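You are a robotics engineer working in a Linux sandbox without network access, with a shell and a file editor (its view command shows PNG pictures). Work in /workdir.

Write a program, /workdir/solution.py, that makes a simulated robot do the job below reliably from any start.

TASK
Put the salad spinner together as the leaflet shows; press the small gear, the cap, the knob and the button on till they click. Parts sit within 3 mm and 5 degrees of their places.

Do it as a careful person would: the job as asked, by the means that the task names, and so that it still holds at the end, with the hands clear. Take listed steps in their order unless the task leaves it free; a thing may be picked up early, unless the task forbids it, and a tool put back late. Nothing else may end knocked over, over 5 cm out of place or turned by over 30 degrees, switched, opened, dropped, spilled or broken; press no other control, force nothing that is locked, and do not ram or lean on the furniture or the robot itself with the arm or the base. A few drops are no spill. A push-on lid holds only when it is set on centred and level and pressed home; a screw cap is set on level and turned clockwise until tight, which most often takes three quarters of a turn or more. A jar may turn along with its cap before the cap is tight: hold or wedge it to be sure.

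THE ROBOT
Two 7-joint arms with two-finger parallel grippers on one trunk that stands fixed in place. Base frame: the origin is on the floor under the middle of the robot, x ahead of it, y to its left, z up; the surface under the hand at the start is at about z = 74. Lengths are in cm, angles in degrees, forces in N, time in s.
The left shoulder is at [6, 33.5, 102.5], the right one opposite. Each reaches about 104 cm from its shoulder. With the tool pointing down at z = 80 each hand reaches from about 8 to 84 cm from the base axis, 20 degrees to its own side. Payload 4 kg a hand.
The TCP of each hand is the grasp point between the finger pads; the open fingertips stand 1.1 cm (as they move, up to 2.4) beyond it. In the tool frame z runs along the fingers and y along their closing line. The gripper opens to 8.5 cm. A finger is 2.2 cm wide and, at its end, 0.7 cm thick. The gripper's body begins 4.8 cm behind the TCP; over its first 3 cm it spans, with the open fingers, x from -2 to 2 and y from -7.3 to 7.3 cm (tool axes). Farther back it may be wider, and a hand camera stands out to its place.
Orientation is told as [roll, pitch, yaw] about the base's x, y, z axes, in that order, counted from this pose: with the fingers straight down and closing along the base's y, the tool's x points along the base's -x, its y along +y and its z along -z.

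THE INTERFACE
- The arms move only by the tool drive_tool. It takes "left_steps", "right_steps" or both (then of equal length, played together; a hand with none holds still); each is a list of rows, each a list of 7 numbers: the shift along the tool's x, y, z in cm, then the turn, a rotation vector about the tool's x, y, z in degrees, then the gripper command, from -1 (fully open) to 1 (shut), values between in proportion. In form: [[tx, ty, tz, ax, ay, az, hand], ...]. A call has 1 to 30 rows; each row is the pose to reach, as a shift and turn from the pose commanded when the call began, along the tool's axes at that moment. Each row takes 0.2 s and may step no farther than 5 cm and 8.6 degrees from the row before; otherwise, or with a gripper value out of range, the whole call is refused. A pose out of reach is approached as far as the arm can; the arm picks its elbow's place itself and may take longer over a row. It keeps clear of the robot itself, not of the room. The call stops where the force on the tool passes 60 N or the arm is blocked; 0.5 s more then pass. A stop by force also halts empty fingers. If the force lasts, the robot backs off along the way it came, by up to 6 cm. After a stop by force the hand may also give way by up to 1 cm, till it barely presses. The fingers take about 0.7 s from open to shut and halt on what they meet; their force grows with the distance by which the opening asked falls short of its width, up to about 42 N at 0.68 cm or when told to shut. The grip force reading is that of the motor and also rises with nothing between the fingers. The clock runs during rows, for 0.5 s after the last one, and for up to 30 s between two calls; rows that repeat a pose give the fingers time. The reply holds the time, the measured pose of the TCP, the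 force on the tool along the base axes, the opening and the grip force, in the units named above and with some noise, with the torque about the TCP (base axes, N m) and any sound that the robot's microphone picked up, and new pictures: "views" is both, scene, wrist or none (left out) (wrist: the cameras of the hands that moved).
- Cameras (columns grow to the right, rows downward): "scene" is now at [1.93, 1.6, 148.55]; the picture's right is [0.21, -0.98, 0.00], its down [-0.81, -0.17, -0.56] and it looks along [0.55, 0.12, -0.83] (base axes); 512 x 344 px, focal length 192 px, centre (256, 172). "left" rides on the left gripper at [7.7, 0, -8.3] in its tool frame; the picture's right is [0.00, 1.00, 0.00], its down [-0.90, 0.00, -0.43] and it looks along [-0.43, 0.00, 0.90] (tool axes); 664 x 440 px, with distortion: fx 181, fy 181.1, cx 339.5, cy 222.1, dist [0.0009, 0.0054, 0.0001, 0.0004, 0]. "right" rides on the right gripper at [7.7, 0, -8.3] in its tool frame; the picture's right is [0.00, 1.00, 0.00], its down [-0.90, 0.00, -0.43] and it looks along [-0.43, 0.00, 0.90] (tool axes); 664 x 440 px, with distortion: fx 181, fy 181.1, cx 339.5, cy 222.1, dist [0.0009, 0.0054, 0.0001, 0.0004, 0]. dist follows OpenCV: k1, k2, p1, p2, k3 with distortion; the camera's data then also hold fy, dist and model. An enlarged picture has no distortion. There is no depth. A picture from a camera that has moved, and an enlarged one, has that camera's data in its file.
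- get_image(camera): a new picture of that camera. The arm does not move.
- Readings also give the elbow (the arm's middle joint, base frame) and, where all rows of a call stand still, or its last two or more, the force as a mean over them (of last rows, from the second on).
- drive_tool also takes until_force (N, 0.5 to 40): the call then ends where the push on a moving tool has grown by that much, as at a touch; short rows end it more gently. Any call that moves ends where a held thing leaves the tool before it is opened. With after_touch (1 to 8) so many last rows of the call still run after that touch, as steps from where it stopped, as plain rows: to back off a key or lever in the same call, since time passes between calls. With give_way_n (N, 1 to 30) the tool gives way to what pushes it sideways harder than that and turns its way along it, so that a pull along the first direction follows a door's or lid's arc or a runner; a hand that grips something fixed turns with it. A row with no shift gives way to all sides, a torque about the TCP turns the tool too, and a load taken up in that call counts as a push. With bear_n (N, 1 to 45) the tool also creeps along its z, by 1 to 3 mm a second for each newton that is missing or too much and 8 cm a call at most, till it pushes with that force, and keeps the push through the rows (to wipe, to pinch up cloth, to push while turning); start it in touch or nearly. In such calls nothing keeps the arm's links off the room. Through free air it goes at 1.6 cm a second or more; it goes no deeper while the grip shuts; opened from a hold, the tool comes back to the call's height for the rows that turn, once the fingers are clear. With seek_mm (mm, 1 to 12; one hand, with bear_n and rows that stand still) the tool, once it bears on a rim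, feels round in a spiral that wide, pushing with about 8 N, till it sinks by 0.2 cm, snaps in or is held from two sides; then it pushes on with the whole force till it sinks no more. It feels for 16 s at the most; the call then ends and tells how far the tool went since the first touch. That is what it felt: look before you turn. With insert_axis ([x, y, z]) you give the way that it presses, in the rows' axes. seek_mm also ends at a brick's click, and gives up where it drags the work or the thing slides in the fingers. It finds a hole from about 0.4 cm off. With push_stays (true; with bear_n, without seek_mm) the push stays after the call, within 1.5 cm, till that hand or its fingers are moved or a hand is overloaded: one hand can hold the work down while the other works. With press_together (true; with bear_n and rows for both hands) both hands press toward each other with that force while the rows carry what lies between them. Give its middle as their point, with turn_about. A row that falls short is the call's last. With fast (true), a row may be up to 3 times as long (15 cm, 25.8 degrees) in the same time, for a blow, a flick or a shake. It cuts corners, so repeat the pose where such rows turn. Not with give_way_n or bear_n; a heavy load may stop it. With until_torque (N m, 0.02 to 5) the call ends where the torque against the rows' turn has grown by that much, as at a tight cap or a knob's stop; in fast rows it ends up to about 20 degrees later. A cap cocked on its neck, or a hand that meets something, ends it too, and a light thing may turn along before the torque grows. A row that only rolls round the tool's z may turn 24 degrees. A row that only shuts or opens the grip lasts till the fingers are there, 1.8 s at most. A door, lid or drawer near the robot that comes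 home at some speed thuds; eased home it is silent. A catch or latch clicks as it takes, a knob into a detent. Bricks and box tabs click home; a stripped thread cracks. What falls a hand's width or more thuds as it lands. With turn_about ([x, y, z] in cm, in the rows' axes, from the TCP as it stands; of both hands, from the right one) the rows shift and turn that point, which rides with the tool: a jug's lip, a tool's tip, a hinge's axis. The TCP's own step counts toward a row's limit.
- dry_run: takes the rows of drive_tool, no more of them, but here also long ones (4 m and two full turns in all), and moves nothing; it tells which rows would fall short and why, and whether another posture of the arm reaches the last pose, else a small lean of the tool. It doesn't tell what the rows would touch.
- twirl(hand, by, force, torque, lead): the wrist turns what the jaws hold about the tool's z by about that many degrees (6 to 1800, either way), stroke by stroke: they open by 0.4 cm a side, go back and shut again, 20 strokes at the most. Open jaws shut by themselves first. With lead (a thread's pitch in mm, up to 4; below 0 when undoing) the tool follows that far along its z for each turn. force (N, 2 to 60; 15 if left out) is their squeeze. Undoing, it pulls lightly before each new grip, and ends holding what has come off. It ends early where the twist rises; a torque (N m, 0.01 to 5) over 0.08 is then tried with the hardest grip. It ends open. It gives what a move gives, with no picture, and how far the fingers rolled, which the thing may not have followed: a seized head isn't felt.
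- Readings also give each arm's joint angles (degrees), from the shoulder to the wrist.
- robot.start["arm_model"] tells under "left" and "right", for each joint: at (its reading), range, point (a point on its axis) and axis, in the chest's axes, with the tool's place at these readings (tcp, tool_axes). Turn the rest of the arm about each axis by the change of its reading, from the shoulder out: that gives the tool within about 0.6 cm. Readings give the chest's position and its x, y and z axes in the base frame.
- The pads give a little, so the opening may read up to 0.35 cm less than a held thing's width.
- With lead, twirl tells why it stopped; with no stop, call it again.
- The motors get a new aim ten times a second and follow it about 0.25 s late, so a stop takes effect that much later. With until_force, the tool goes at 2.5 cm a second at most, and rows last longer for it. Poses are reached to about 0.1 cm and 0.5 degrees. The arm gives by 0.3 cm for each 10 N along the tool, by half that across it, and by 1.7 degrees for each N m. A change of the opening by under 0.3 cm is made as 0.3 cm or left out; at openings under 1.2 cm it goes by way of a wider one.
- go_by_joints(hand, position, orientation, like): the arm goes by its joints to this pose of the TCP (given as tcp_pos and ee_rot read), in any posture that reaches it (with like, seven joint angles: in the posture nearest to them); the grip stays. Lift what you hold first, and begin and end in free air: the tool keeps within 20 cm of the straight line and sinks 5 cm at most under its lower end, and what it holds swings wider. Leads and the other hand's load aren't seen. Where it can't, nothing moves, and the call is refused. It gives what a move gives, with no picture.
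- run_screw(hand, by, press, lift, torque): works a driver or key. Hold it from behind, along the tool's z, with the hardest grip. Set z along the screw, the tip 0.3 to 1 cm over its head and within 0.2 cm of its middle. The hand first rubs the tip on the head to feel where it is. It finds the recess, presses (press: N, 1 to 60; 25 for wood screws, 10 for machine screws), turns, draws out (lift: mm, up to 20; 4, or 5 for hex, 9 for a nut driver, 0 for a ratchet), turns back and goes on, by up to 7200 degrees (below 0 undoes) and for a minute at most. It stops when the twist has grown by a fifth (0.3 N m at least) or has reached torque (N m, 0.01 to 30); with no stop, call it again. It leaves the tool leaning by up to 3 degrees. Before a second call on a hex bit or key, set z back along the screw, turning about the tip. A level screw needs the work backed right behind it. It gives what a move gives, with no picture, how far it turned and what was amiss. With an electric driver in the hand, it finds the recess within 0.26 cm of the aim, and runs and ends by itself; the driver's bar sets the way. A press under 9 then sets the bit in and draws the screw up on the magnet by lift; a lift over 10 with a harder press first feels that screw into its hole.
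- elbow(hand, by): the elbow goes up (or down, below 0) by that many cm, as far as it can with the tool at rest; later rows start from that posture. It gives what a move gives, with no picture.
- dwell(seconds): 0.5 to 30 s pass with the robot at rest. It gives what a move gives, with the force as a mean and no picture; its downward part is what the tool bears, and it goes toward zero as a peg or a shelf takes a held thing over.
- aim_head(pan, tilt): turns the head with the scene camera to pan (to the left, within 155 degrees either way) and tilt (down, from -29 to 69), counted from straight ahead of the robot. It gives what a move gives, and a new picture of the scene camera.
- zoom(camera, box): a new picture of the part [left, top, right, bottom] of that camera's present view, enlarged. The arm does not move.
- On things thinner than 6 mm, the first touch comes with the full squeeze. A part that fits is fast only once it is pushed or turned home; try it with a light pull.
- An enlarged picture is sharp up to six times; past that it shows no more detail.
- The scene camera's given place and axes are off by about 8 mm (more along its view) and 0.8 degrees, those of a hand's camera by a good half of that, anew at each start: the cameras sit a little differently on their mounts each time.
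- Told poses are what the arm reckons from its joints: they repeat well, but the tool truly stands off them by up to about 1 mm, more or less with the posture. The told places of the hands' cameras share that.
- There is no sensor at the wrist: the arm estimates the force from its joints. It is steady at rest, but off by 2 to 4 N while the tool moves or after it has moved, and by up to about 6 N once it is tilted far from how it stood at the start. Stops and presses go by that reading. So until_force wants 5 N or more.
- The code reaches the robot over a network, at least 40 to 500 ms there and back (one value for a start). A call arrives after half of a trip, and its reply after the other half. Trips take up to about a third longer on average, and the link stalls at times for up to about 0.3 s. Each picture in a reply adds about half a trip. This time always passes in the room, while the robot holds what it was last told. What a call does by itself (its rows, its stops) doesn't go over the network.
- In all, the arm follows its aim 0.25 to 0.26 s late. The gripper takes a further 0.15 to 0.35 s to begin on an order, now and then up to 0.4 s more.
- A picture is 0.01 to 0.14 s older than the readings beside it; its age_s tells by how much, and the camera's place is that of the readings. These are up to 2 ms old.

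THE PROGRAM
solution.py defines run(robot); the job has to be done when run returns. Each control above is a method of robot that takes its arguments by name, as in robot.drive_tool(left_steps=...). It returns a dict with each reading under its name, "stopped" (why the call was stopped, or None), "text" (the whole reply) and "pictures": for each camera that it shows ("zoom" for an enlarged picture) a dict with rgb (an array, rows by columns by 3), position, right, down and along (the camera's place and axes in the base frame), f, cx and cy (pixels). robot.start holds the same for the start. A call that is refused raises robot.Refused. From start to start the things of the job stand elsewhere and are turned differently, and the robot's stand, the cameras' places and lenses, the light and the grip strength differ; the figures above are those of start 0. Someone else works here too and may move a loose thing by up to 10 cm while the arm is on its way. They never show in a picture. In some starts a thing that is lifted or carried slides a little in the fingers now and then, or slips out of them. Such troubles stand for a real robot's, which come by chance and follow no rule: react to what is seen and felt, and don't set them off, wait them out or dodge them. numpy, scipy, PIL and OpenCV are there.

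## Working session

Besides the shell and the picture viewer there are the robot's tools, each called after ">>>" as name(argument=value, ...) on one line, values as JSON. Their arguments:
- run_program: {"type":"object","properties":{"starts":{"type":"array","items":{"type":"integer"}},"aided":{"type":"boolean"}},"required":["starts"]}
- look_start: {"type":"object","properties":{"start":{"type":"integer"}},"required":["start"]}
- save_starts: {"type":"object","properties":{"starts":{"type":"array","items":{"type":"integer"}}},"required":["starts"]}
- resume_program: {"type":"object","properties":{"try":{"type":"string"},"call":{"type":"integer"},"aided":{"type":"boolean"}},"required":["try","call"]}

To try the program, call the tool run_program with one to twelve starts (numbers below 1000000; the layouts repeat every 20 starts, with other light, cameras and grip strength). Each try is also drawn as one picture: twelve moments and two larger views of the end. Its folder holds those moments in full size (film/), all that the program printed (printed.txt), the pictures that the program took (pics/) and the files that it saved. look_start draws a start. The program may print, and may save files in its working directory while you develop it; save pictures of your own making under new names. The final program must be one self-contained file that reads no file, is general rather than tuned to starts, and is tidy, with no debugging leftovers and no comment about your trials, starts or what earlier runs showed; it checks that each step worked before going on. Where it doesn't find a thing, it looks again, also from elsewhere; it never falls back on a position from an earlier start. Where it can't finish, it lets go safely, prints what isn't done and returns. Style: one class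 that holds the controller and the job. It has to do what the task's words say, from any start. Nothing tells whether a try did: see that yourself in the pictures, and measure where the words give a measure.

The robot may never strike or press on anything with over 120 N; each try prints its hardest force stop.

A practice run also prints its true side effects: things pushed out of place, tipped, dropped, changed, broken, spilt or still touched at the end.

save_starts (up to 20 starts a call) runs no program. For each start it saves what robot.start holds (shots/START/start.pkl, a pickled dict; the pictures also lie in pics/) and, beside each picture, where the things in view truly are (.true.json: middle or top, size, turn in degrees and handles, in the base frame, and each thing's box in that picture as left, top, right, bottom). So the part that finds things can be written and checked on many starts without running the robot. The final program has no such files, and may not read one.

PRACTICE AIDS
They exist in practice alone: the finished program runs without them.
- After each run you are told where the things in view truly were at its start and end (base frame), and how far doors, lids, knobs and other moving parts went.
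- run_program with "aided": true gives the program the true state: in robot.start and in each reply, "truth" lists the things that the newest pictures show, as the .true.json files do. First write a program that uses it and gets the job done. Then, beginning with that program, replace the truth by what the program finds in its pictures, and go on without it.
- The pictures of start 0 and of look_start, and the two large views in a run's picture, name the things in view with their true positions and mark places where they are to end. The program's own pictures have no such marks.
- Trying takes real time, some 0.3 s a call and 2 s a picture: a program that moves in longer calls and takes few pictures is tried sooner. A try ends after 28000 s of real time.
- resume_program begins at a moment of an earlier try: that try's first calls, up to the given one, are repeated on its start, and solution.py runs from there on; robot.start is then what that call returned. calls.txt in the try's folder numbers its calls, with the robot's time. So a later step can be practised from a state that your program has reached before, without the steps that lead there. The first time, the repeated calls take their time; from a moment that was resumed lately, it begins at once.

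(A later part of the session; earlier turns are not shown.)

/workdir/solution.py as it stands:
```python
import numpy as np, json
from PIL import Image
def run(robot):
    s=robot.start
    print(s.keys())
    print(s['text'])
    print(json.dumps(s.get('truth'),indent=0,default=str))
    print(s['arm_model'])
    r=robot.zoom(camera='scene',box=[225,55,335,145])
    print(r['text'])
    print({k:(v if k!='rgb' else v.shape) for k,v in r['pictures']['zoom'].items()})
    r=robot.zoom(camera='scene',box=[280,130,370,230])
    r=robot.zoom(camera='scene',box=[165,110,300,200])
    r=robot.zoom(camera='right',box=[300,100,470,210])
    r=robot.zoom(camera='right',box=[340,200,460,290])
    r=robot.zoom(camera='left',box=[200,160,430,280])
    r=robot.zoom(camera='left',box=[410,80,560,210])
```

```bash
cd /workdir; cat > lay.py <<'E'
import json,sys
for s in map(int,sys.argv[1:]):
    T={}
    for c in ['scene','left','right']:
        for t in json.load(open(f'shots/{s}/pics/000_{c}.true.json'))['things']:
            T[t['name']]=t
    print('--',s)
    for n,t in T.items():
        ex={k:v for k,v in t.items() if k not in('name','centre','size','yaw','tilt','foot_top_z','box')}
        print('  %-16s'%n,t.get('centre'),t.get('yaw'),t.get('tilt'),t.get('foot_top_z'),ex or '')
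E
python3 lay.py 16 17 18 19
python3 - <<'E'
import cv2, numpy as np
ims=[cv2.imread(f'/workdir/shots/{s}/pics/000_scene.png') for s in range(20)]
print({i.shape for i in ims})
g=np.vstack([np.hstack(ims[r*4:r*4+4]) for r in range(5)])
cv2.imwrite('/workdir/pics/all_scene.png',g)
import pickle
for s in range(20):
    d=pickle.load(open(f'/workdir/shots/{s}/start.pkl','rb'))
    print(s,d['left_tcp_pos'],d['left_ee_rot'],d['right_tcp_pos'],d['right_ee_rot'],d['head pan, tilt'],d['chest position'],[ (round(d['pictures'][c]['f'],1),d['pictures'][c]['rgb'].shape[:2]) for c in ('scene','left','right')])
print({k:v for k,v in d['pictures']['right'].items() if k!='rgb'})
E
```

```text
-- 16
  spinner bowl     [46.4, 15.7, 79.3] -61.0 0 [74.0, 84.6] 
  spinner basket   [28.8, 44.8, 79.7] 136.0 0 [74.0, 85.4] 
  basket cover     [50.6, 38.7, 74.7] -84.0 0 [74.0, 75.4] 
  spinner lid      [49.3, -10.2, 75.9] -93.0 0 [74.0, 77.9] 
  large gear       [32.9, -23.3, 75.8] -72.0 0 [74.7, 77.0] 
  small gear       [34.8, -3.3, 75.7] 100.0 0 [74.7, 76.8] 
  gear cap         [27.2, 1.9, 75.1] -177.0 25 [74.0, 76.3] 
  crank knob       [38.1, -7.0, 75.0] 23.0 90 [73.6, 76.5] 
  brake button     [20.9, -6.5, 75.0] -92.0 90 [73.8, 76.1] 
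  prep board       [29.5, -11.5, 74.3] -90.0 0 [74.0, 74.7] 
  spinner leaflet  [72.5, 15.0, 87.3] -90.0 0 [74.0, 100.5] 
  checked tea towel [61.7, 68.5, 76.4] None None None {'corners': [[52.2, 73.7, 74.4], [51.7, 63.1, 75.9], [80.1, 69.6, 75.6], [80.3, 74.9, 74.1]], 'top_z': 82.3, 'own_corners': [[65.4, 63.4, 74.1], [49.6, 70.2, 74.1], [54.3, 61.8, 74.1], [80.3, 74.9, 74.1]], 'lies_open': 0.17}
-- 17
  spinner bowl     [59.8, 15.3, 79.3] -95.0 0 [74.0, 84.6] 
  spinner basket   [44.5, 45.0, 79.7] -45.0 0 [74.0, 85.4] 
  basket cover     [71.7, 46.7, 74.7] -91.0 0 [74.0, 75.4] 
  spinner lid      [65.7, -7.7, 75.9] -93.0 0 [74.0, 77.9] 
  large gear       [47.6, -19.6, 75.8] 75.0 0 [74.7, 77.0] 
  small gear       [49.2, -5.9, 75.7] 147.0 0 [74.7, 76.8] 
  gear cap         [39.3, -0.9, 75.1] 72.0 26 [73.9, 76.4] 
  crank knob       [44.9, -7.0, 75.7] -169.0 90 [74.5, 77.0] 
  brake button     [50.5, 1.4, 75.1] 110.0 0 [74.0, 76.2] 
  prep board       [44.3, -14.2, 74.3] -91.0 0 [74.0, 74.7] 
-- 18
  spinner bowl     [53.9, 13.8, 79.3] -2.0 0 [74.0, 84.6] 
  spinner basket   [37.1, 39.8, 79.7] 151.0 0 [74.0, 85.4] 
  basket cover     [61.5, 35.6, 74.7] -18.0 0 [74.0, 75.4] 
  spinner lid      [60.7, -11.7, 75.9] -87.0 0 [74.0, 77.9] 
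  large gear       [40.1, -23.9, 75.8] -88.0 0 [74.7, 77.0] 
  small gear       [37.5, -15.3, 75.7] -88.0 0 [74.7, 76.8] 
  gear cap         [32.9, -13.4, 75.2] -178.0 30 [74.0, 76.4] 
  crank knob       [41.3, -32.2, 75.0] -99.0 90 [73.8, 76.2] 
  brake button     [37.0, -7.5, 75.8] 31.0 0 [74.7, 76.9] 
  prep board       [39.9, -16.9, 74.3] -88.0 0 [74.0, 74.7] 
  spinner leaflet  [82.5, 10.0, 87.3] -90.0 0 [74.0, 100.5] 
-- 19
  spinner bowl     [43.2, 4.8, 79.3] 12.0 0 [74.0, 84.6] 
  spinner basket   [30.8, 34.3, 79.7] 18.0 0 [74.0, 85.4] 
  basket cover     [50.4, 29.9, 74.7] -90.0 0 [74.0, 75.4] 
  spinner lid      [58.6, -28.7, 75.9] -66.0 0 [74.0, 77.9] 
  large gear       [31.1, -27.7, 75.8] 90.0 0 [74.7, 77.0] 
  small gear       [22.4, -28.1, 75.4] 61.0 23 [73.8, 77.0] 
  gear cap         [33.6, -12.6, 75.4] -27.0 0 [74.7, 76.2] 
  crank knob       [31.2, -17.5, 75.7] -62.0 90 [74.7, 76.8] 
  brake button     [36.1, -16.8, 75.8] -20.0 0 [74.7, 76.9] 
  spinner leaflet  [72.5, 7.1, 87.3] -86.0 0 [74.0, 100.5] 
  prep board       [29.8, -22.9, 74.3] -91.0 0 [74.0, 74.7] 
{(344, 512, 3)}
0 [50.97, 18.77, 102.8] [0.0, -0.1, -0.1] [47.04, -27.16, 102.96] [-0.1, 0.0, 0.1] [12.0, 55.9] [-0.0, 0.02, 102.48] [(192.5, (344, 512)), (181.0, (440, 664)), (181.0, (440, 664))]
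1 [48.54, 24.35, 104.04] [-0.1, 0.0, 0.0] [43.42, -14.97, 106.23] [0.0, 0.0, 0.1] [14.5, 55.5] [-0.01, 0.01, 102.48] [(220.1, (344, 512)), (181.0, (440, 664)), (181.0, (440, 664))]
2 [48.09, 25.33, 102.14] [-0.1, 0.0, 0.0] [49.1, -23.14, 103.28] [0.2, 0.1, 0.1] [10.4, 55.7] [0.0, -0.01, 102.46] [(259.3, (344, 512)), (181.0, (440, 664)), (181.0, (440, 664))]
3 [53.87, 7.46, 103.31] [0.0, 0.0, 0.0] [47.83, -47.0, 106.02] [0.0, 0.0, 0.0] [-1.4, 55.6] [0.01, 0.02, 102.48] [(251.1, (344, 512)), (181.0, (440, 664)), (181.0, (440, 664))]
4 [45.44, 7.0, 107.52] [0.0, 0.0, 0.0] [42.33, -34.11, 109.08] [0.0, -0.1, 0.0] [5.0, 55.2] [0.01, -0.0, 102.48] [(250.9, (344, 512)), (181.0, (440, 664)), (181.0, (440, 664))]
5 [44.92, 9.75, 104.61] [0.0, 0.0, 0.0] [41.04, -35.67, 108.26] [0.0, -0.1, -0.1] [-11.4, 56.8] [0.01, -0.01, 102.48] [(213.4, (344, 512)), (181.0, (440, 664)), (181.0, (440, 664))]
6 [48.52, 24.33, 103.41] [-0.1, 0.1, 0.0] [44.34, -12.34, 109.87] [0.1, -0.1, 0.1] [18.7, 56.1] [-0.0, 0.0, 102.48] [(204.3, (344, 512)), (181.0, (440, 664)), (181.0, (440, 664))]
7 [43.05, 16.24, 108.01] [0.0, 0.0, 0.1] [41.74, -19.22, 108.66] [0.1, 0.0, -0.1] [11.2, 60.4] [-0.02, 0.01, 102.48] [(260.8, (344, 512)), (181.0, (440, 664)), (181.0, (440, 664))]
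8 [44.8, 10.41, 107.82] [0.0, 0.0, 0.0] [39.24, -23.98, 111.03] [0.1, -0.1, 0.0] [-7.5, 58.5] [-0.01, -0.0, 102.48] [(208.1, (344, 512)), (181.0, (440, 664)), (181.0, (440, 664))]
9 [46.94, 27.23, 101.95] [0.0, 0.1, 0.0] [43.34, -15.42, 106.17] [0.0, 0.0, 0.0] [27.1, 58.5] [0.01, 0.01, 102.48] [(202.2, (344, 512)), (181.0, (440, 664)), (181.0, (440, 664))]
10 [46.63, 27.84, 110.04] [0.0, 0.0, -0.1] [44.65, -10.99, 108.62] [0.0, -0.1, 0.0] [8.2, 60.2] [-0.0, 0.0, 102.47] [(199.1, (344, 512)), (181.0, (440, 664)), (181.0, (440, 664))]
11 [45.25, 8.21, 107.82] [0.0, 0.0, 0.0] [41.75, -39.74, 109.66] [0.0, 0.0, 0.0] [-4.9, 60.4] [0.0, -0.0, 102.49] [(244.6, (344, 512)), (181.0, (440, 664)), (181.0, (440, 664))]
12 [48.95, 23.69, 106.31] [0.0, 0.0, 0.1] [43.25, -15.59, 111.11] [0.1, -0.1, 0.0] [5.2, 61.7] [0.0, 0.01, 102.47] [(266.1, (344, 512)), (181.0, (440, 664)), (181.0, (440, 664))]
13 [45.69, 29.44, 110.19] [0.0, -0.1, 0.1] [53.7, -8.25, 102.09] [0.0, -0.1, 0.0] [15.1, 58.6] [0.0, 0.02, 102.48] [(252.5, (344, 512)), (181.0, (440, 664)), (181.0, (440, 664))]
14 [43.77, 14.15, 105.21] [0.0, 0.1, 0.2] [48.09, -25.3, 102.11] [0.0, -0.1, 0.0] [5.1, 59.6] [-0.01, 0.01, 102.46] [(205.1, (344, 512)), (181.0, (440, 664)), (181.0, (440, 664))]
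15 [51.15, 18.42, 102.31] [0.0, 0.0, 0.1] [46.48, -28.12, 102.24] [0.0, -0.1, 0.1] [19.5, 47.6] [-0.01, 0.01, 102.49] [(199.2, (344, 512)), (181.0, (440, 664)), (181.0, (440, 664))]
16 [49.19, 38.91, 103.31] [0.0, 0.0, 0.0] [44.31, -12.06, 104.02] [0.0, 0.1, 0.0] [15.7, 61.3] [-0.01, 0.01, 102.46] [(191.1, (344, 512)), (181.0, (440, 664)), (181.0, (440, 664))]
17 [39.95, 22.75, 110.09] [0.0, -0.1, 0.0] [44.4, -11.85, 104.49] [0.0, 0.0, 0.0] [17.3, 53.6] [0.01, 0.02, 102.48] [(199.5, (344, 512)), (181.0, (440, 664)), (181.0, (440, 664))]
18 [48.31, 24.85, 107.89] [0.0, 0.0, 0.0] [44.5, -11.63, 109.66] [0.0, 0.0, 0.0] [11.7, 56.9] [0.01, 0.01, 102.49] [(252.9, (344, 512)), (181.0, (440, 664)), (181.0, (440, 664))]
19 [50.1, 21.05, 101.99] [-0.1, -0.1, -0.1] [42.75, -16.89, 107.56] [0.0, 0.0, 0.1] [8.8, 62.6] [-0.01, -0.0, 102.49] [(192.5, (344, 512)), (181.0, (440, 664)), (181.0, (440, 664))]
{'position': array([ 35.01, -16.82, 115.87]), 'right': array([-4.e-04,  1.e+00,  9.e-04]), 'down': array([0.9031, 0.    , 0.4295]), 'along': array([ 0.4296,  0.001 , -0.9031]), 'f': 181.0, 'cx': 339.5, 'cy': 222.1, 'fy': 181.1, 'dist': array([0.0009, 0.0054, 0.0001, 0.0004, 0.    ]), 'model': 'radial', 'age_s': 0.115}
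```

View /workdir/pics/all_scene.png

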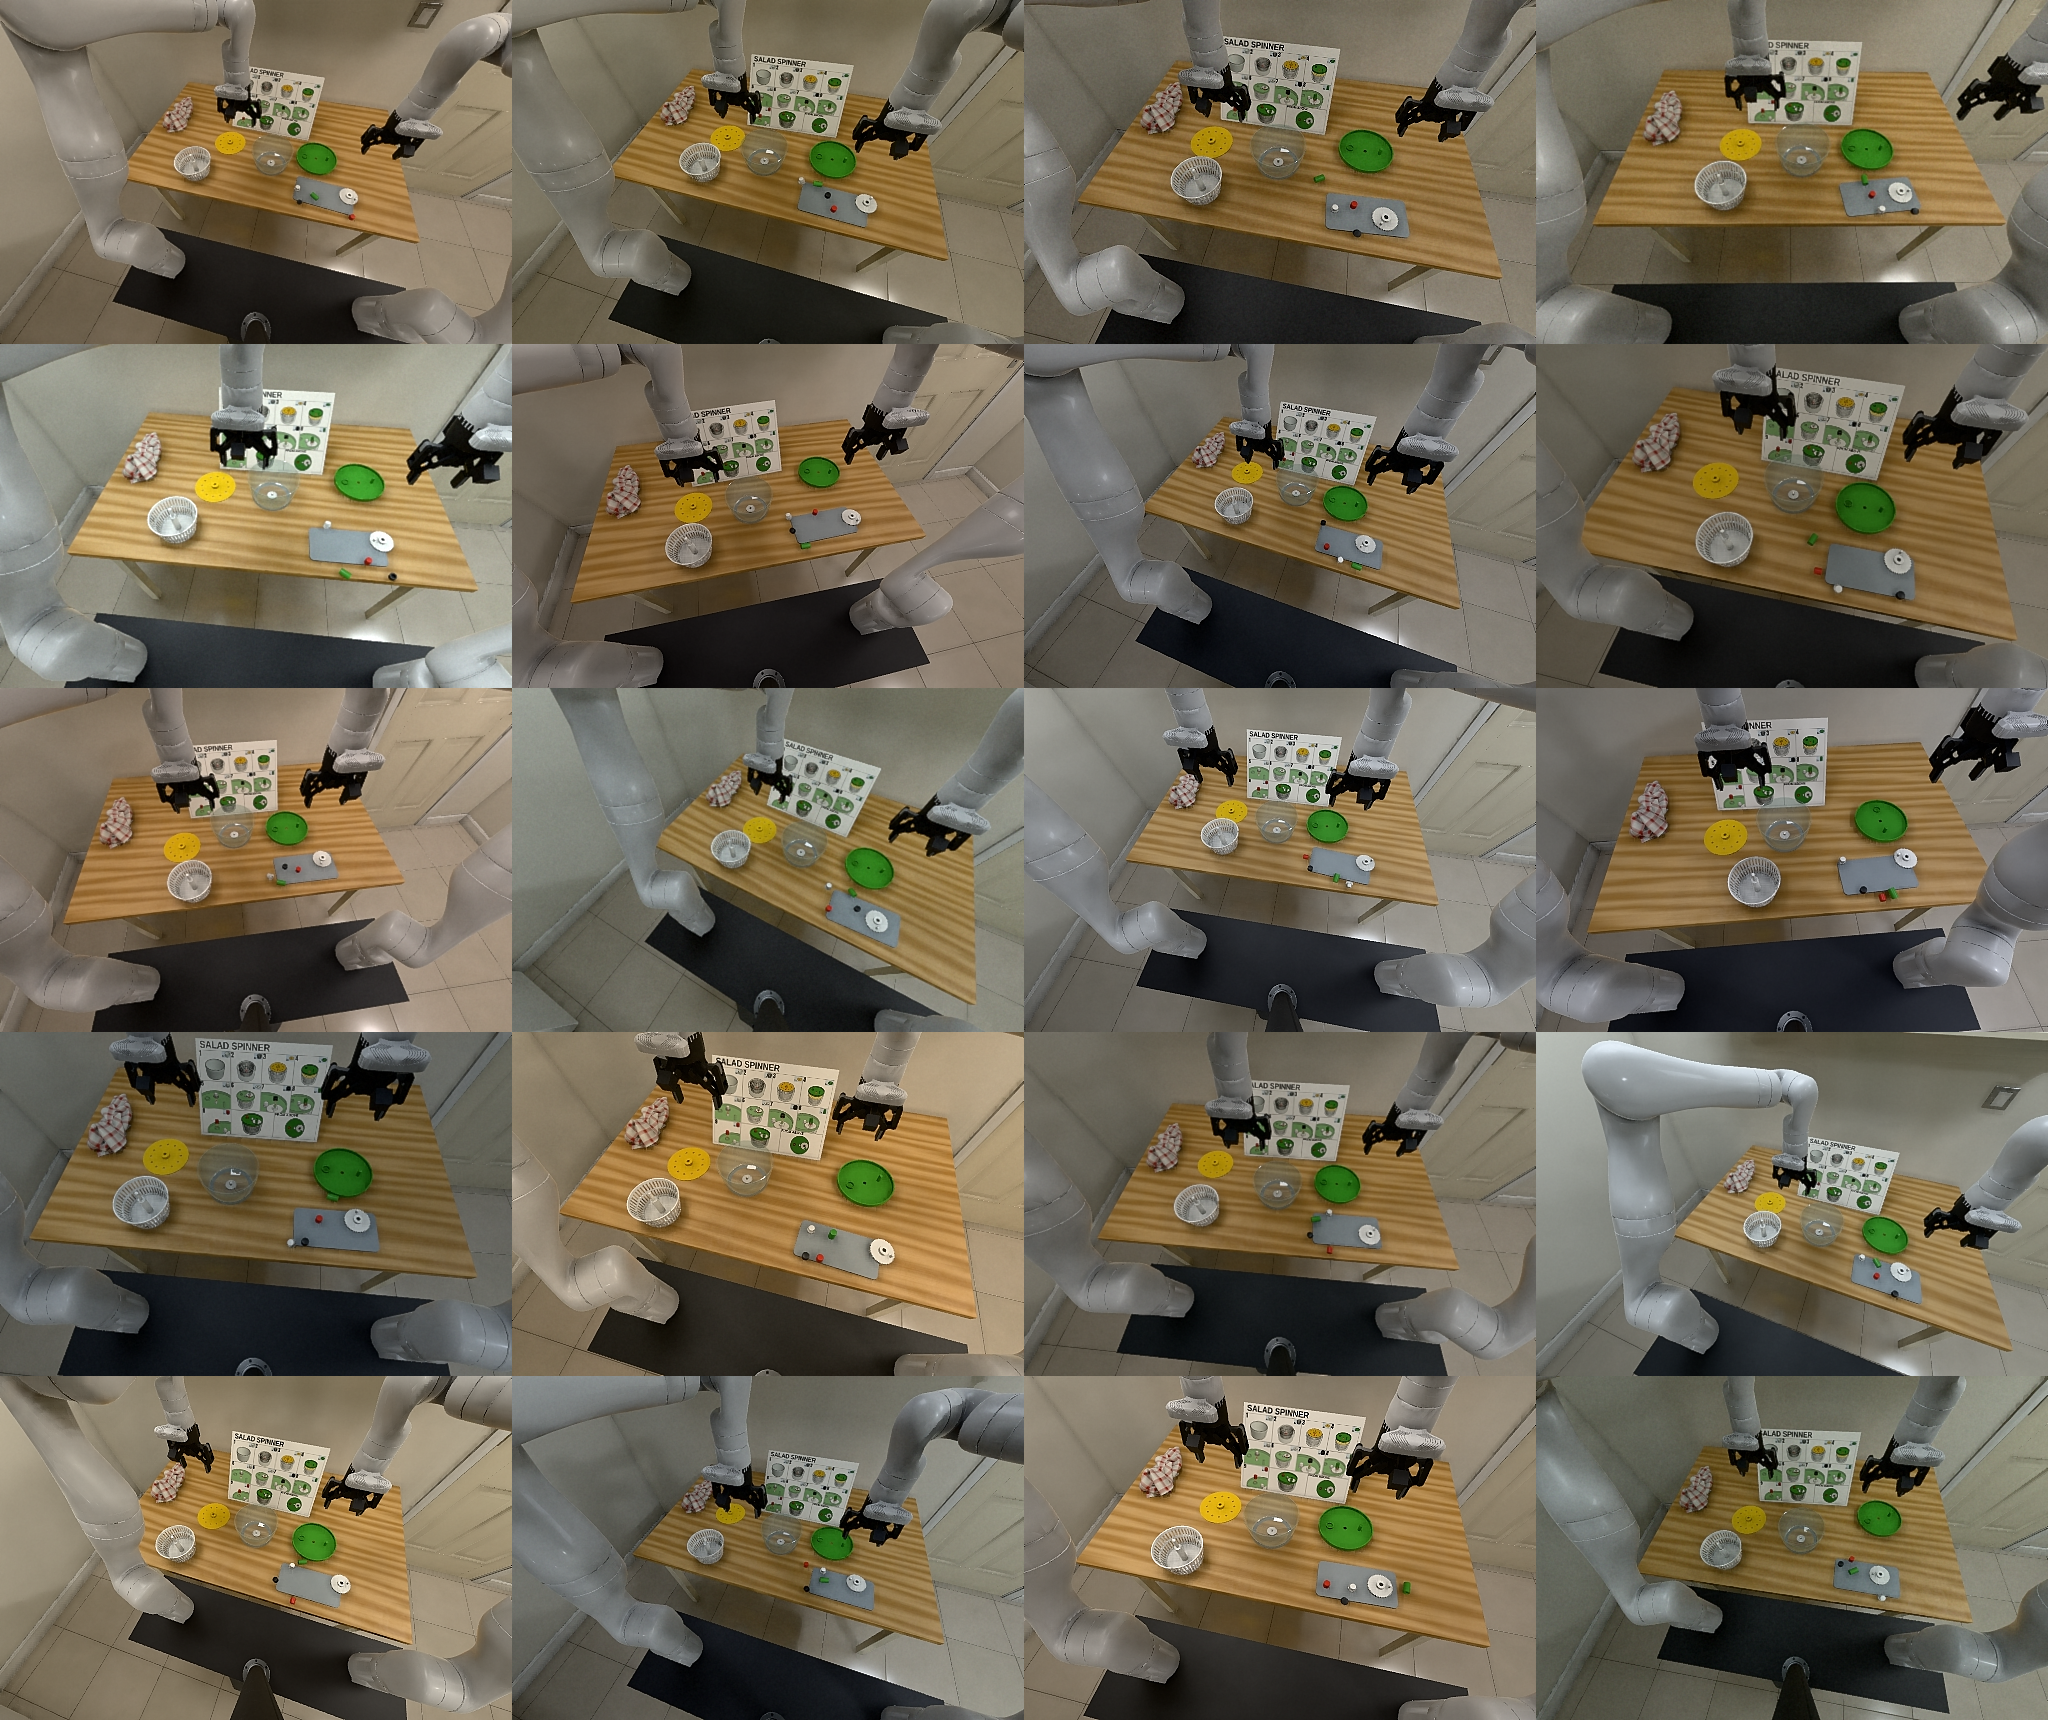

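```bash
mkdir -p /workdir/dev; cd /workdir/dev; cat > base0.py <<'E'
import numpy as np, json, cv2
from scipy.spatial.transform import Rotation as Rot
R0=np.diag([-1.,1,-1])
def rpy(r,p,y): return Rot.from_euler('xyz',[r,p,y],degrees=True).as_matrix()@R0
def unit(v): v=np.asarray(v,float); return v/np.linalg.norm(v)
CAM=np.array([7.7,0,-8.3]); CAL=unit([-.431,0,.902])
class B:
    def __init__(s,robot):
        s.robot=robot; s.last=robot.start; s.grip={'left':-1,'right':-1}
        s.truth={t['name']:t for t in robot.start.get('truth',[])}
    def upd(s,r):
        if 'left_tcp_pos' in r: s.last=r
        for t in r.get('truth',[]) or []: s.truth[t['name']]=t
        return r
    def pose(s,h): return np.array(s.last[h+'_tcp_pos'],float), rpy(*s.last[h+'_ee_rot'])
    def move(s,h,p=None,R=None,g=None,step=4.0,astep=8.0,hold=0,**kw):
        p0,Ra=s.pose(h)
        p=p0 if p is None else np.array(p,float); R=Ra if R is None else R
        if g is not None: s.grip[h]=g
        while True:
            p0,Ra=s.pose(h)
            d=Ra.T@(p-p0); rv=np.degrees(Rot.from_matrix(Ra.T@R).as_rotvec())
            n=max(1,int(np.ceil(max(np.linalg.norm(d)/step,np.linalg.norm(rv)/astep))))
            m=min(n,30-hold)
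            rows=[[*(d*i/n),*(rv*i/n),s.grip[h]] for i in range(1,m+1)]
            rows+= [rows[-1]]*hold
            r=s.upd(s.robot.drive_tool(**{h+'_steps':[[float(v) for v in x] for x in rows]},**kw))
            if r['stopped']: print('STOPPED',r['stopped']); return r
            if m==n: break
        p1,R1=s.pose(h)
        e=np.linalg.norm(p1-p); ea=np.degrees(Rot.from_matrix(R1.T@R).magnitude())
        if e>0.3 or ea>1: print('short',h,np.round(p,1),e,ea,r['text'][:300])
        return r
    def view(s,h,target,R,dist):
        return s.move(h,np.array(target)-R@(CAM+CAL*dist),R)
    def zoomat(s,h,P,half,cam=None):
        if h=='scene':
            c=cam; W,H=512,344
            d=np.array(P)-c['position']; z=d@c['along']; u=c['cx']+c['f']*(d@c['right'])/z; v=c['cy']+c['f']*(d@c['down'])/z; f=c['f']
        else:
            p,R=s.pose(h); q=R.T@(np.array(P)-p)-CAM; z=q@CAL; f=181; W,H=664,440
            u=339.5+f*q[1]/z; v=222.1+f*(q@unit([-.902,0,-.431]))/z
        hh=f*half/z; hw=hh*W/H
        box=[max(0,u-hw),max(0,v-hh),min(W,u+hw),min(H,v+hh)]
        return s.upd(s.robot.zoom(camera=h,box=[int(round(b)) for b in box]))
E
cat > e1.py <<'E'
def run(robot):
    b=B(robot); T=b.truth
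    c=lambda n: np.array(T[n]['centre'])
    L=c('spinner leaflet')
    b.move('left',[45,45,105])
    r=b.upd(robot.get_image(camera='scene')); cam=r['pictures']['scene']
    print(r['text'])
    b.zoomat('scene',L,16,cam)
    # leaflet with the left hand camera
    R=rpy(0,-35,0)
    r=b.view('left',L,R,36); print(r['text'])
    b.upd(robot.get_image(camera='left'))
    for dz,dx in((7,4),(-0.5,0),(-8,-4)):
        for dy in (10,-10):
            b.zoomat('left',L+[dx,dy,dz],6.5)
E
cat base0.py e1.py > ../solution.py
```

```text
(no output)
```

>>> run_program(starts=[0], aided=true)

```text
start 0: the program ran to its end; ended at 12 s after 11 calls; force stops 0; side effects: none; picture: runs/003_start0/film.png
truly, at the start (base frame, cm): spinner bowl middle [56.9, 6.9, 79.3], turned -91.0 degrees; spinner basket middle [45.2, 40.2, 79.7], turned 58.0 degrees; basket cover middle [65.5, 30.0, 74.7], turned 0.0 degrees; spinner lid middle [64.3, -14.0, 75.9], turned -90.0 degrees; large gear middle [46.5, -28.5, 75.8], turned -119.0 degrees; small gear middle [45.3, -6.9, 75.7], turned 121.0 degrees; gear cap middle [39.1, -8.4, 75.1], turned -161.0 degrees; crank knob middle [42.9, -14.3, 75.7], turned -33.0 degrees; brake button middle [37.3, -29.6, 75.1], turned 107.0 degrees; prep board middle [45.4, -18.3, 74.3], turned -95.0 degrees; spinner leaflet middle [86.4, 11.2, 87.3], turned -92.0 degrees
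truly, at the end (base frame, cm): spinner bowl middle [56.9, 6.9, 79.3], turned -91.0 degrees; spinner basket middle [45.2, 40.2, 79.7], turned 58.0 degrees; basket cover middle [65.5, 30.0, 74.7], turned 0.0 degrees; spinner lid middle [64.3, -14.0, 75.9], turned -90.0 degrees; large gear middle [46.5, -28.5, 75.8], turned -119.0 degrees; small gear middle [45.3, -6.9, 75.7], turned 121.0 degrees; gear cap middle [39.1, -8.4, 75.1], turned -161.0 degrees; crank knob middle [42.9, -14.3, 75.7], turned -33.0 degrees; brake button middle [37.3, -29.6, 75.1], turned 107.0 degrees; spinner leaflet middle [86.4, 11.2, 87.3], turned -92.0 degrees; prep board middle [45.4, -18.3, 74.3], turned -95.0 degrees
taken
t: 7.9
left_tcp_pos: [66.07, 11.32, 102.67]
left_ee_rot: [0.1, -35.1, -0.1]
left_force: [1.5, -0.6, -1.6]
left_wrist_torque: [0.1, -0.12, 0.04]
left_gripper_width: 8.5
left_grip_force: 0.0
left_joint angles: [-0.7, 33.5, -45.7, 85.6, 58.0, 51.3, 115.2]
left_elbow: [28.8, 33.99, 137.79]
right_tcp_pos: [47.02, -27.19, 102.96]
right_ee_rot: [-0.1, 0.0, 0.1]
right_force: [-0.4, 0.3, 0.6]
right_wrist_torque: [-0.05, -0.06, 0.02]
right_gripper_width: 8.5
right_grip_force: 0.1
right_joint angles: [-38.1, 36.0, -79.0, 89.6, 35.5, 83.9, 137.4]
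right_elbow: [24.4, -48.8, 136.91]
left joints allow a turn about the tool's z of: [60.0, -360.0]
chest position: [-0.0, 0.02, 102.48]
chest axes: [[1.0, 0.0, 0.0], [0.0, 1.0, 0.0], [0.0, 0.0, 1.0]]
head pan, tilt: [12.0, 55.9]
```

```bash
cd /workdir; cat > dev/mont.py <<'E'
import sys,cv2,numpy as np,glob
# mont.py out cols [r] files...
out=sys.argv[1]; cols=int(sys.argv[2]); fs=sys.argv[3:]
rot=False; sc=1
while fs[0] in('r',) or fs[0].startswith('s='):
    if fs[0]=='r': rot=True
    else: sc=float(fs[0][2:])
    fs=fs[1:]
ims=[]
for f in fs:
    im=cv2.imread(f)
    if rot: im=im[::-1,::-1].copy()
    if sc!=1: im=cv2.resize(im,None,fx=sc,fy=sc,interpolation=cv2.INTER_AREA if sc<1 else cv2.INTER_CUBIC)
    lab='/'.join(f.split('/')[-3::2]) if f.count('/')>=2 else f
    cv2.putText(im,lab,(3,12),0,0.4,(0,0,0),3); cv2.putText(im,lab,(3,12),0,0.4,(0,255,255),1)
    ims.append(im)
H=max(i.shape[0] for i in ims); W=max(i.shape[1] for i in ims)
rows=(len(ims)+cols-1)//cols
g=np.zeros((rows*H,cols*W,3),np.uint8)
for k,i in enumerate(ims): g[k//cols*H:k//cols*H+i.shape[0],k%cols*W:k%cols*W+i.shape[1]]=i
cv2.imwrite(out,g)
E
ls runs/003_start0/pics; python3 dev/mont.py pics/m.png 2 r runs/003_start0/pics/00[6-9]_zoom.png runs/003_start0/pics/01*_zoom.png
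```

```text
000_left.json
000_left.png
000_right.json
000_right.png
000_scene.json
000_scene.png
002_scene.json
002_scene.png
003_zoom.json
003_zoom.png
005_left.json
005_left.png
006_zoom.json
006_zoom.png
008_zoom.json
008_zoom.png
009_zoom.json
009_zoom.png
010_zoom.json
010_zoom.png
011_zoom.json
011_zoom.png
012_zoom.json
012_zoom.png
```

View /workdir/pics/m.png

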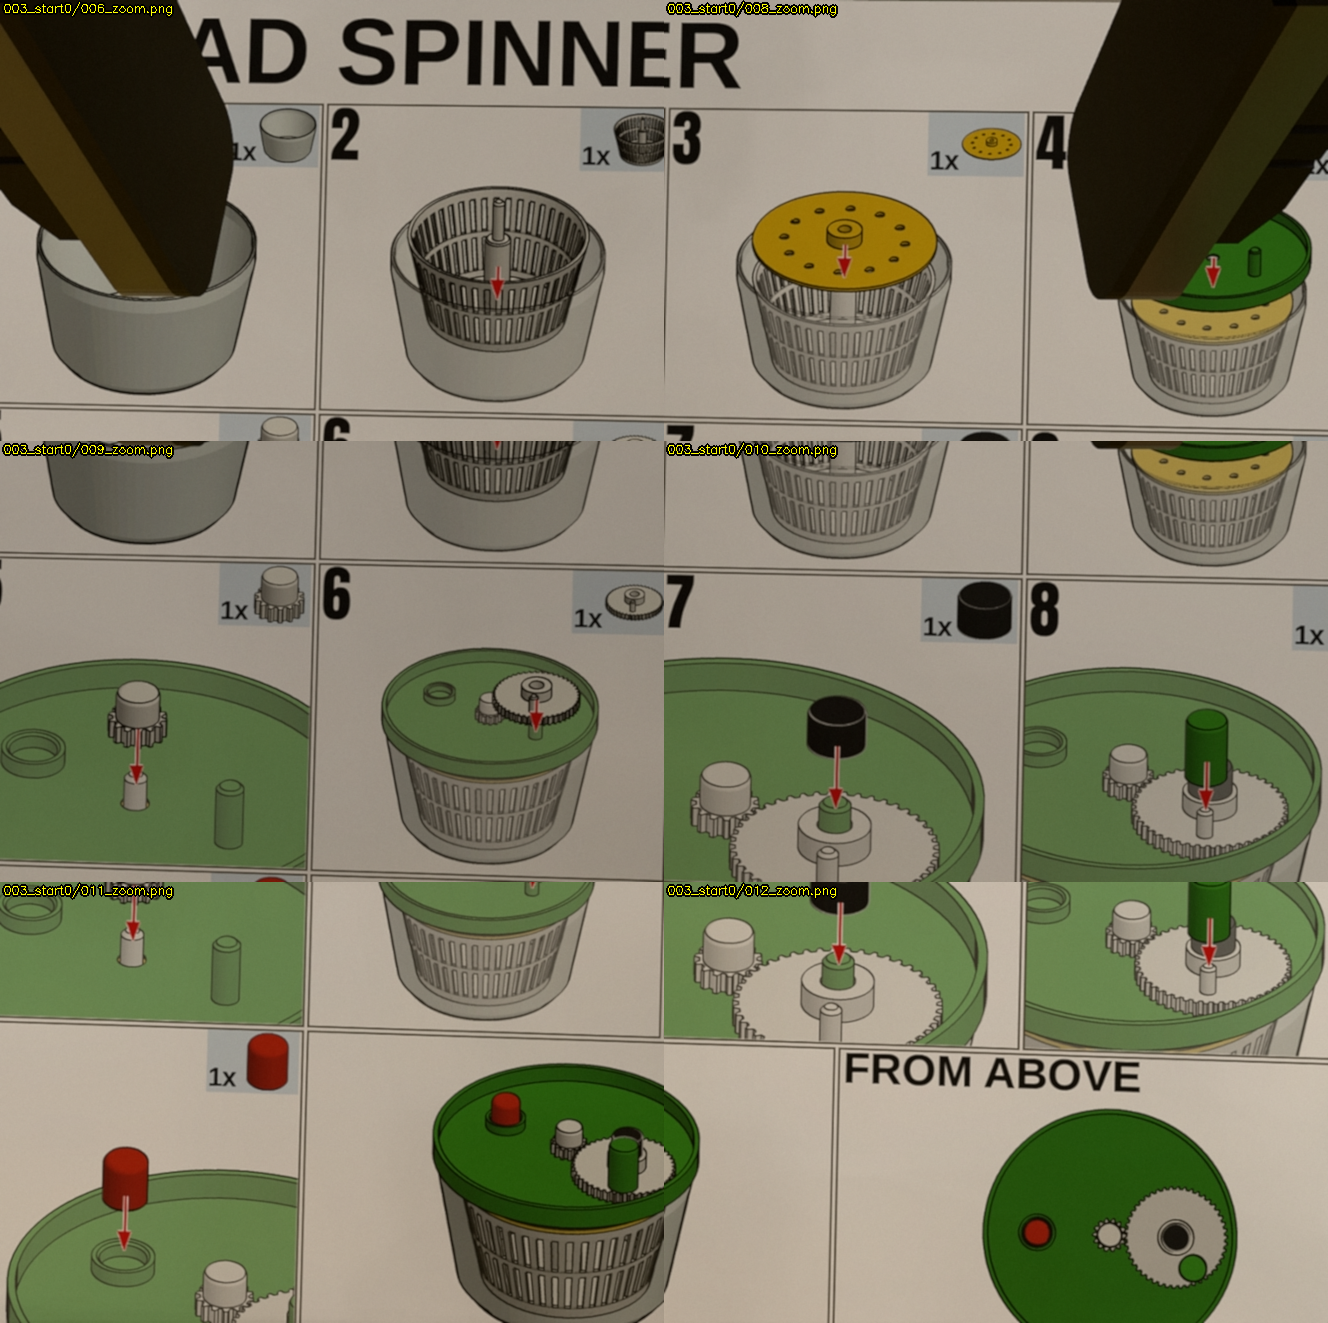

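```bash
cd /workdir/dev; cat > e2.py <<'E'
def run(robot):
    b=B(robot); T=dict(b.truth)
    c=lambda n: np.array(T[n]['centre'])
    def shot(h,P,R,dist,halves,up=None):
        b.view(h,P,R,dist)
        for half in halves: b.zoomat(h,P,half)
    down=rpy(0,25.5,0)
    b.move('right',[45,-40,105])
    # basket
    k=c('spinner basket')
    shot('left',k+[0,0,3],down,26,[10,4])
    shot('left',k+[0,0,3],rpy(0,-15,0),24,[10,4])
    k=c('basket cover')
    shot('left',k,down,28,[9,3])
    shot('left',k,rpy(0,-15,0),27,[9,3])
    k=c('spinner bowl')
    shot('left',k+[0,0,-4],down,32,[14,3.5])
    shot('left',k+[0,0,-4],rpy(0,-10,0),32,[14,3.5])
    b.move('left',[45,40,105],R0)
    k=c('spinner lid')
    shot('right',k,down,24,[11,4])
    shot('right',k,rpy(0,-20,0),22,[11,4])
    for n,hf in (('large gear',4.2),('small gear',2),('gear cap',2),('crank knob',2.4),('brake button',2)):
        k=c(n)
        shot('right',k,down,18,[hf])
        shot('right',k,rpy(0,-20,0),19,[hf])
    b.move('right',[45,-25,100],R0)
E
cat base0.py e2.py > ../solution.py
```

```text
(no output)
```

>>> run_program(starts=[0], aided=true)

```text
start 0: the program ran to its end; ended at 71 s after 47 calls; force stops 0; side effects: none; picture: runs/004_start0/film.png
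truly, at the start (base frame, cm): spinner bowl middle [56.9, 6.9, 79.3], turned -91.0 degrees; spinner basket middle [45.2, 40.2, 79.7], turned 58.0 degrees; basket cover middle [65.5, 30.0, 74.7], turned 0.0 degrees; spinner lid middle [64.3, -14.0, 75.9], turned -90.0 degrees; large gear middle [46.5, -28.5, 75.8], turned -119.0 degrees; small gear middle [45.3, -6.9, 75.7], turned 121.0 degrees; gear cap middle [39.1, -8.4, 75.1], turned -161.0 degrees; crank knob middle [42.9, -14.3, 75.7], turned -33.0 degrees; brake button middle [37.3, -29.6, 75.1], turned 107.0 degrees; prep board middle [45.4, -18.3, 74.3], turned -95.0 degrees; spinner leaflet middle [86.4, 11.2, 87.3], turned -92.0 degrees
truly, at the end (base frame, cm): spinner bowl middle [56.9, 6.9, 79.3], turned -91.0 degrees; spinner basket middle [45.2, 40.2, 79.7], turned 58.0 degrees; basket cover middle [65.5, 30.0, 74.7], turned 0.0 degrees; spinner lid middle [64.3, -14.0, 75.9], turned -90.0 degrees; large gear middle [46.5, -28.5, 75.8], turned -119.0 degrees; small gear middle [48.9, -9.7, 75.7], turned 121.0 degrees; gear cap middle [39.1, -8.4, 75.1], turned -161.0 degrees; crank knob middle [43.1, -14.4, 75.7], turned -37.0 degrees; brake button middle [37.3, -29.6, 75.1], turned 107.0 degrees; prep board middle [45.4, -18.3, 74.3], turned -95.0 degrees
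short left [68.9 30.  91.9] 3.730170747331132 4.809360389482952 t: 12.3
left_tcp_pos: [65.35, 31.2, 92.31]
left_ee_rot: [-0.3, 20.7, 0.0]
left_force: [0.6, -0.6, 2.2]
left_wrist_torque: [-0.04, -0.05, -0.21]
left_gripper_width: 8.5
left_grip_force: 0.0
left_joint angles: [-2.3, 70.2, -34.0, 15.2, 29.3, 117.6, 173.0]
left_elbow: [45.41, 35.3, 117.1]
left hand out
short left [60.3  6.9 96.5] 2.7482696767663723 4.701063112942832 t: 19.9
left_tcp_pos: [60.04, 9.51, 95.66]
left_ee_rot: [0.0, 20.8, 0.1]
left_force: [0.2, -0.7, -0.1]
left_wrist_torque: [0.07, -0.03, -0.14]
left_gripper_width: 8.5
left_grip_force: 0.0
left_joint angles: [15.3, 66.9, -37.0, 17.5, 24.0, 117.4, 151.0]
left_elbow: [43.4, 23.5, 119.41]
left hand out 
short right [ 67.7 -14.   89.1] 6.307606987538345 4.300000000000002 t: 32.4
left_tcp_pos: [44.96, 39.94, 105.03]
left_ee_rot: [0.2, -0.3, -0.2]
left_force: [0.8, -0.3, 0.4]
left_wrist_torque: [0.03, 0.03, -0.08]
left_gripper_width: 8.5
left_grip_force: 0.0
left_joint angles: [-47.1, 18.6, -50.3, 90.6, 14.8, 77.5, 175.4]
left_elbow: [14.19, 42.99, 142.51]
right_tcp_p
short right [ 33.8 -29.6  83.2] 0.913972266494664 5.93200960438445 t: 67.9
left_tcp_pos: [44.95, 39.94, 105.03]
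left_ee_rot: [0.2, -0.3, -0.2]
left_force: [2.9, -1.1, -0.9]
left_wrist_torque: [0.19, 0.3, -0.09]
left_gripper_width: 8.5
left_grip_force: 0.0
left_joint angles: [-47.1, 18.5, -50.2, 90.6, 14.8, 77.5, 175.4]
left_elbow: [14.2, 43.0, 142.51]
right_tcp_pos
```

```bash
cd /workdir; Z=(runs/004_start0/pics/*_zoom.png); echo ${#Z[@]}; python3 dev/mont.py pics/m1.png 2 r ${Z[@]:0:8}; python3 dev/mont.py pics/m2.png 2 r ${Z[@]:8:8};  python3 dev/mont.py pics/m3.png 3 r ${Z[@]:16:10}; cat runs/004_start0/calls.txt | tr '\n' ';'
```

```text
26
1 1.5 s drive_tool;2 3.7 s drive_tool;3 4.0 s zoom;4 4.7 s zoom;5 7.2 s drive_tool;6 7.7 s zoom;7 8.2 s zoom;8 12.3 s drive_tool;9 12.7 s zoom;10 13.2 s zoom;11 15.8 s drive_tool;12 16.2 s zoom;13 16.8 s zoom;14 19.9 s drive_tool;15 20.3 s zoom;16 20.9 s zoom;17 24.1 s drive_tool;18 24.5 s zoom;19 25.1 s zoom;20 28.7 s drive_tool;21 32.4 s drive_tool;22 32.8 s zoom;23 33.3 s zoom;24 36.0 s drive_tool;25 36.5 s zoom;26 37.1 s zoom;27 39.5 s drive_tool;28 39.9 s zoom;29 42.7 s drive_tool;30 43.1 s zoom;31 46.7 s drive_tool;32 47.1 s zoom;33 50.2 s drive_tool;34 50.6 s zoom;35 53.1 s drive_tool;36 53.4 s zoom;37 56.0 s drive_tool;38 56.4 s zoom;39 59.0 s drive_tool;40 59.4 s zoom;41 61.9 s drive_tool;42 62.2 s zoom;43 64.9 s drive_tool;44 65.2 s zoom;45 67.9 s drive_tool;46 68.3 s zoom;47 71.1 s drive_tool;
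```

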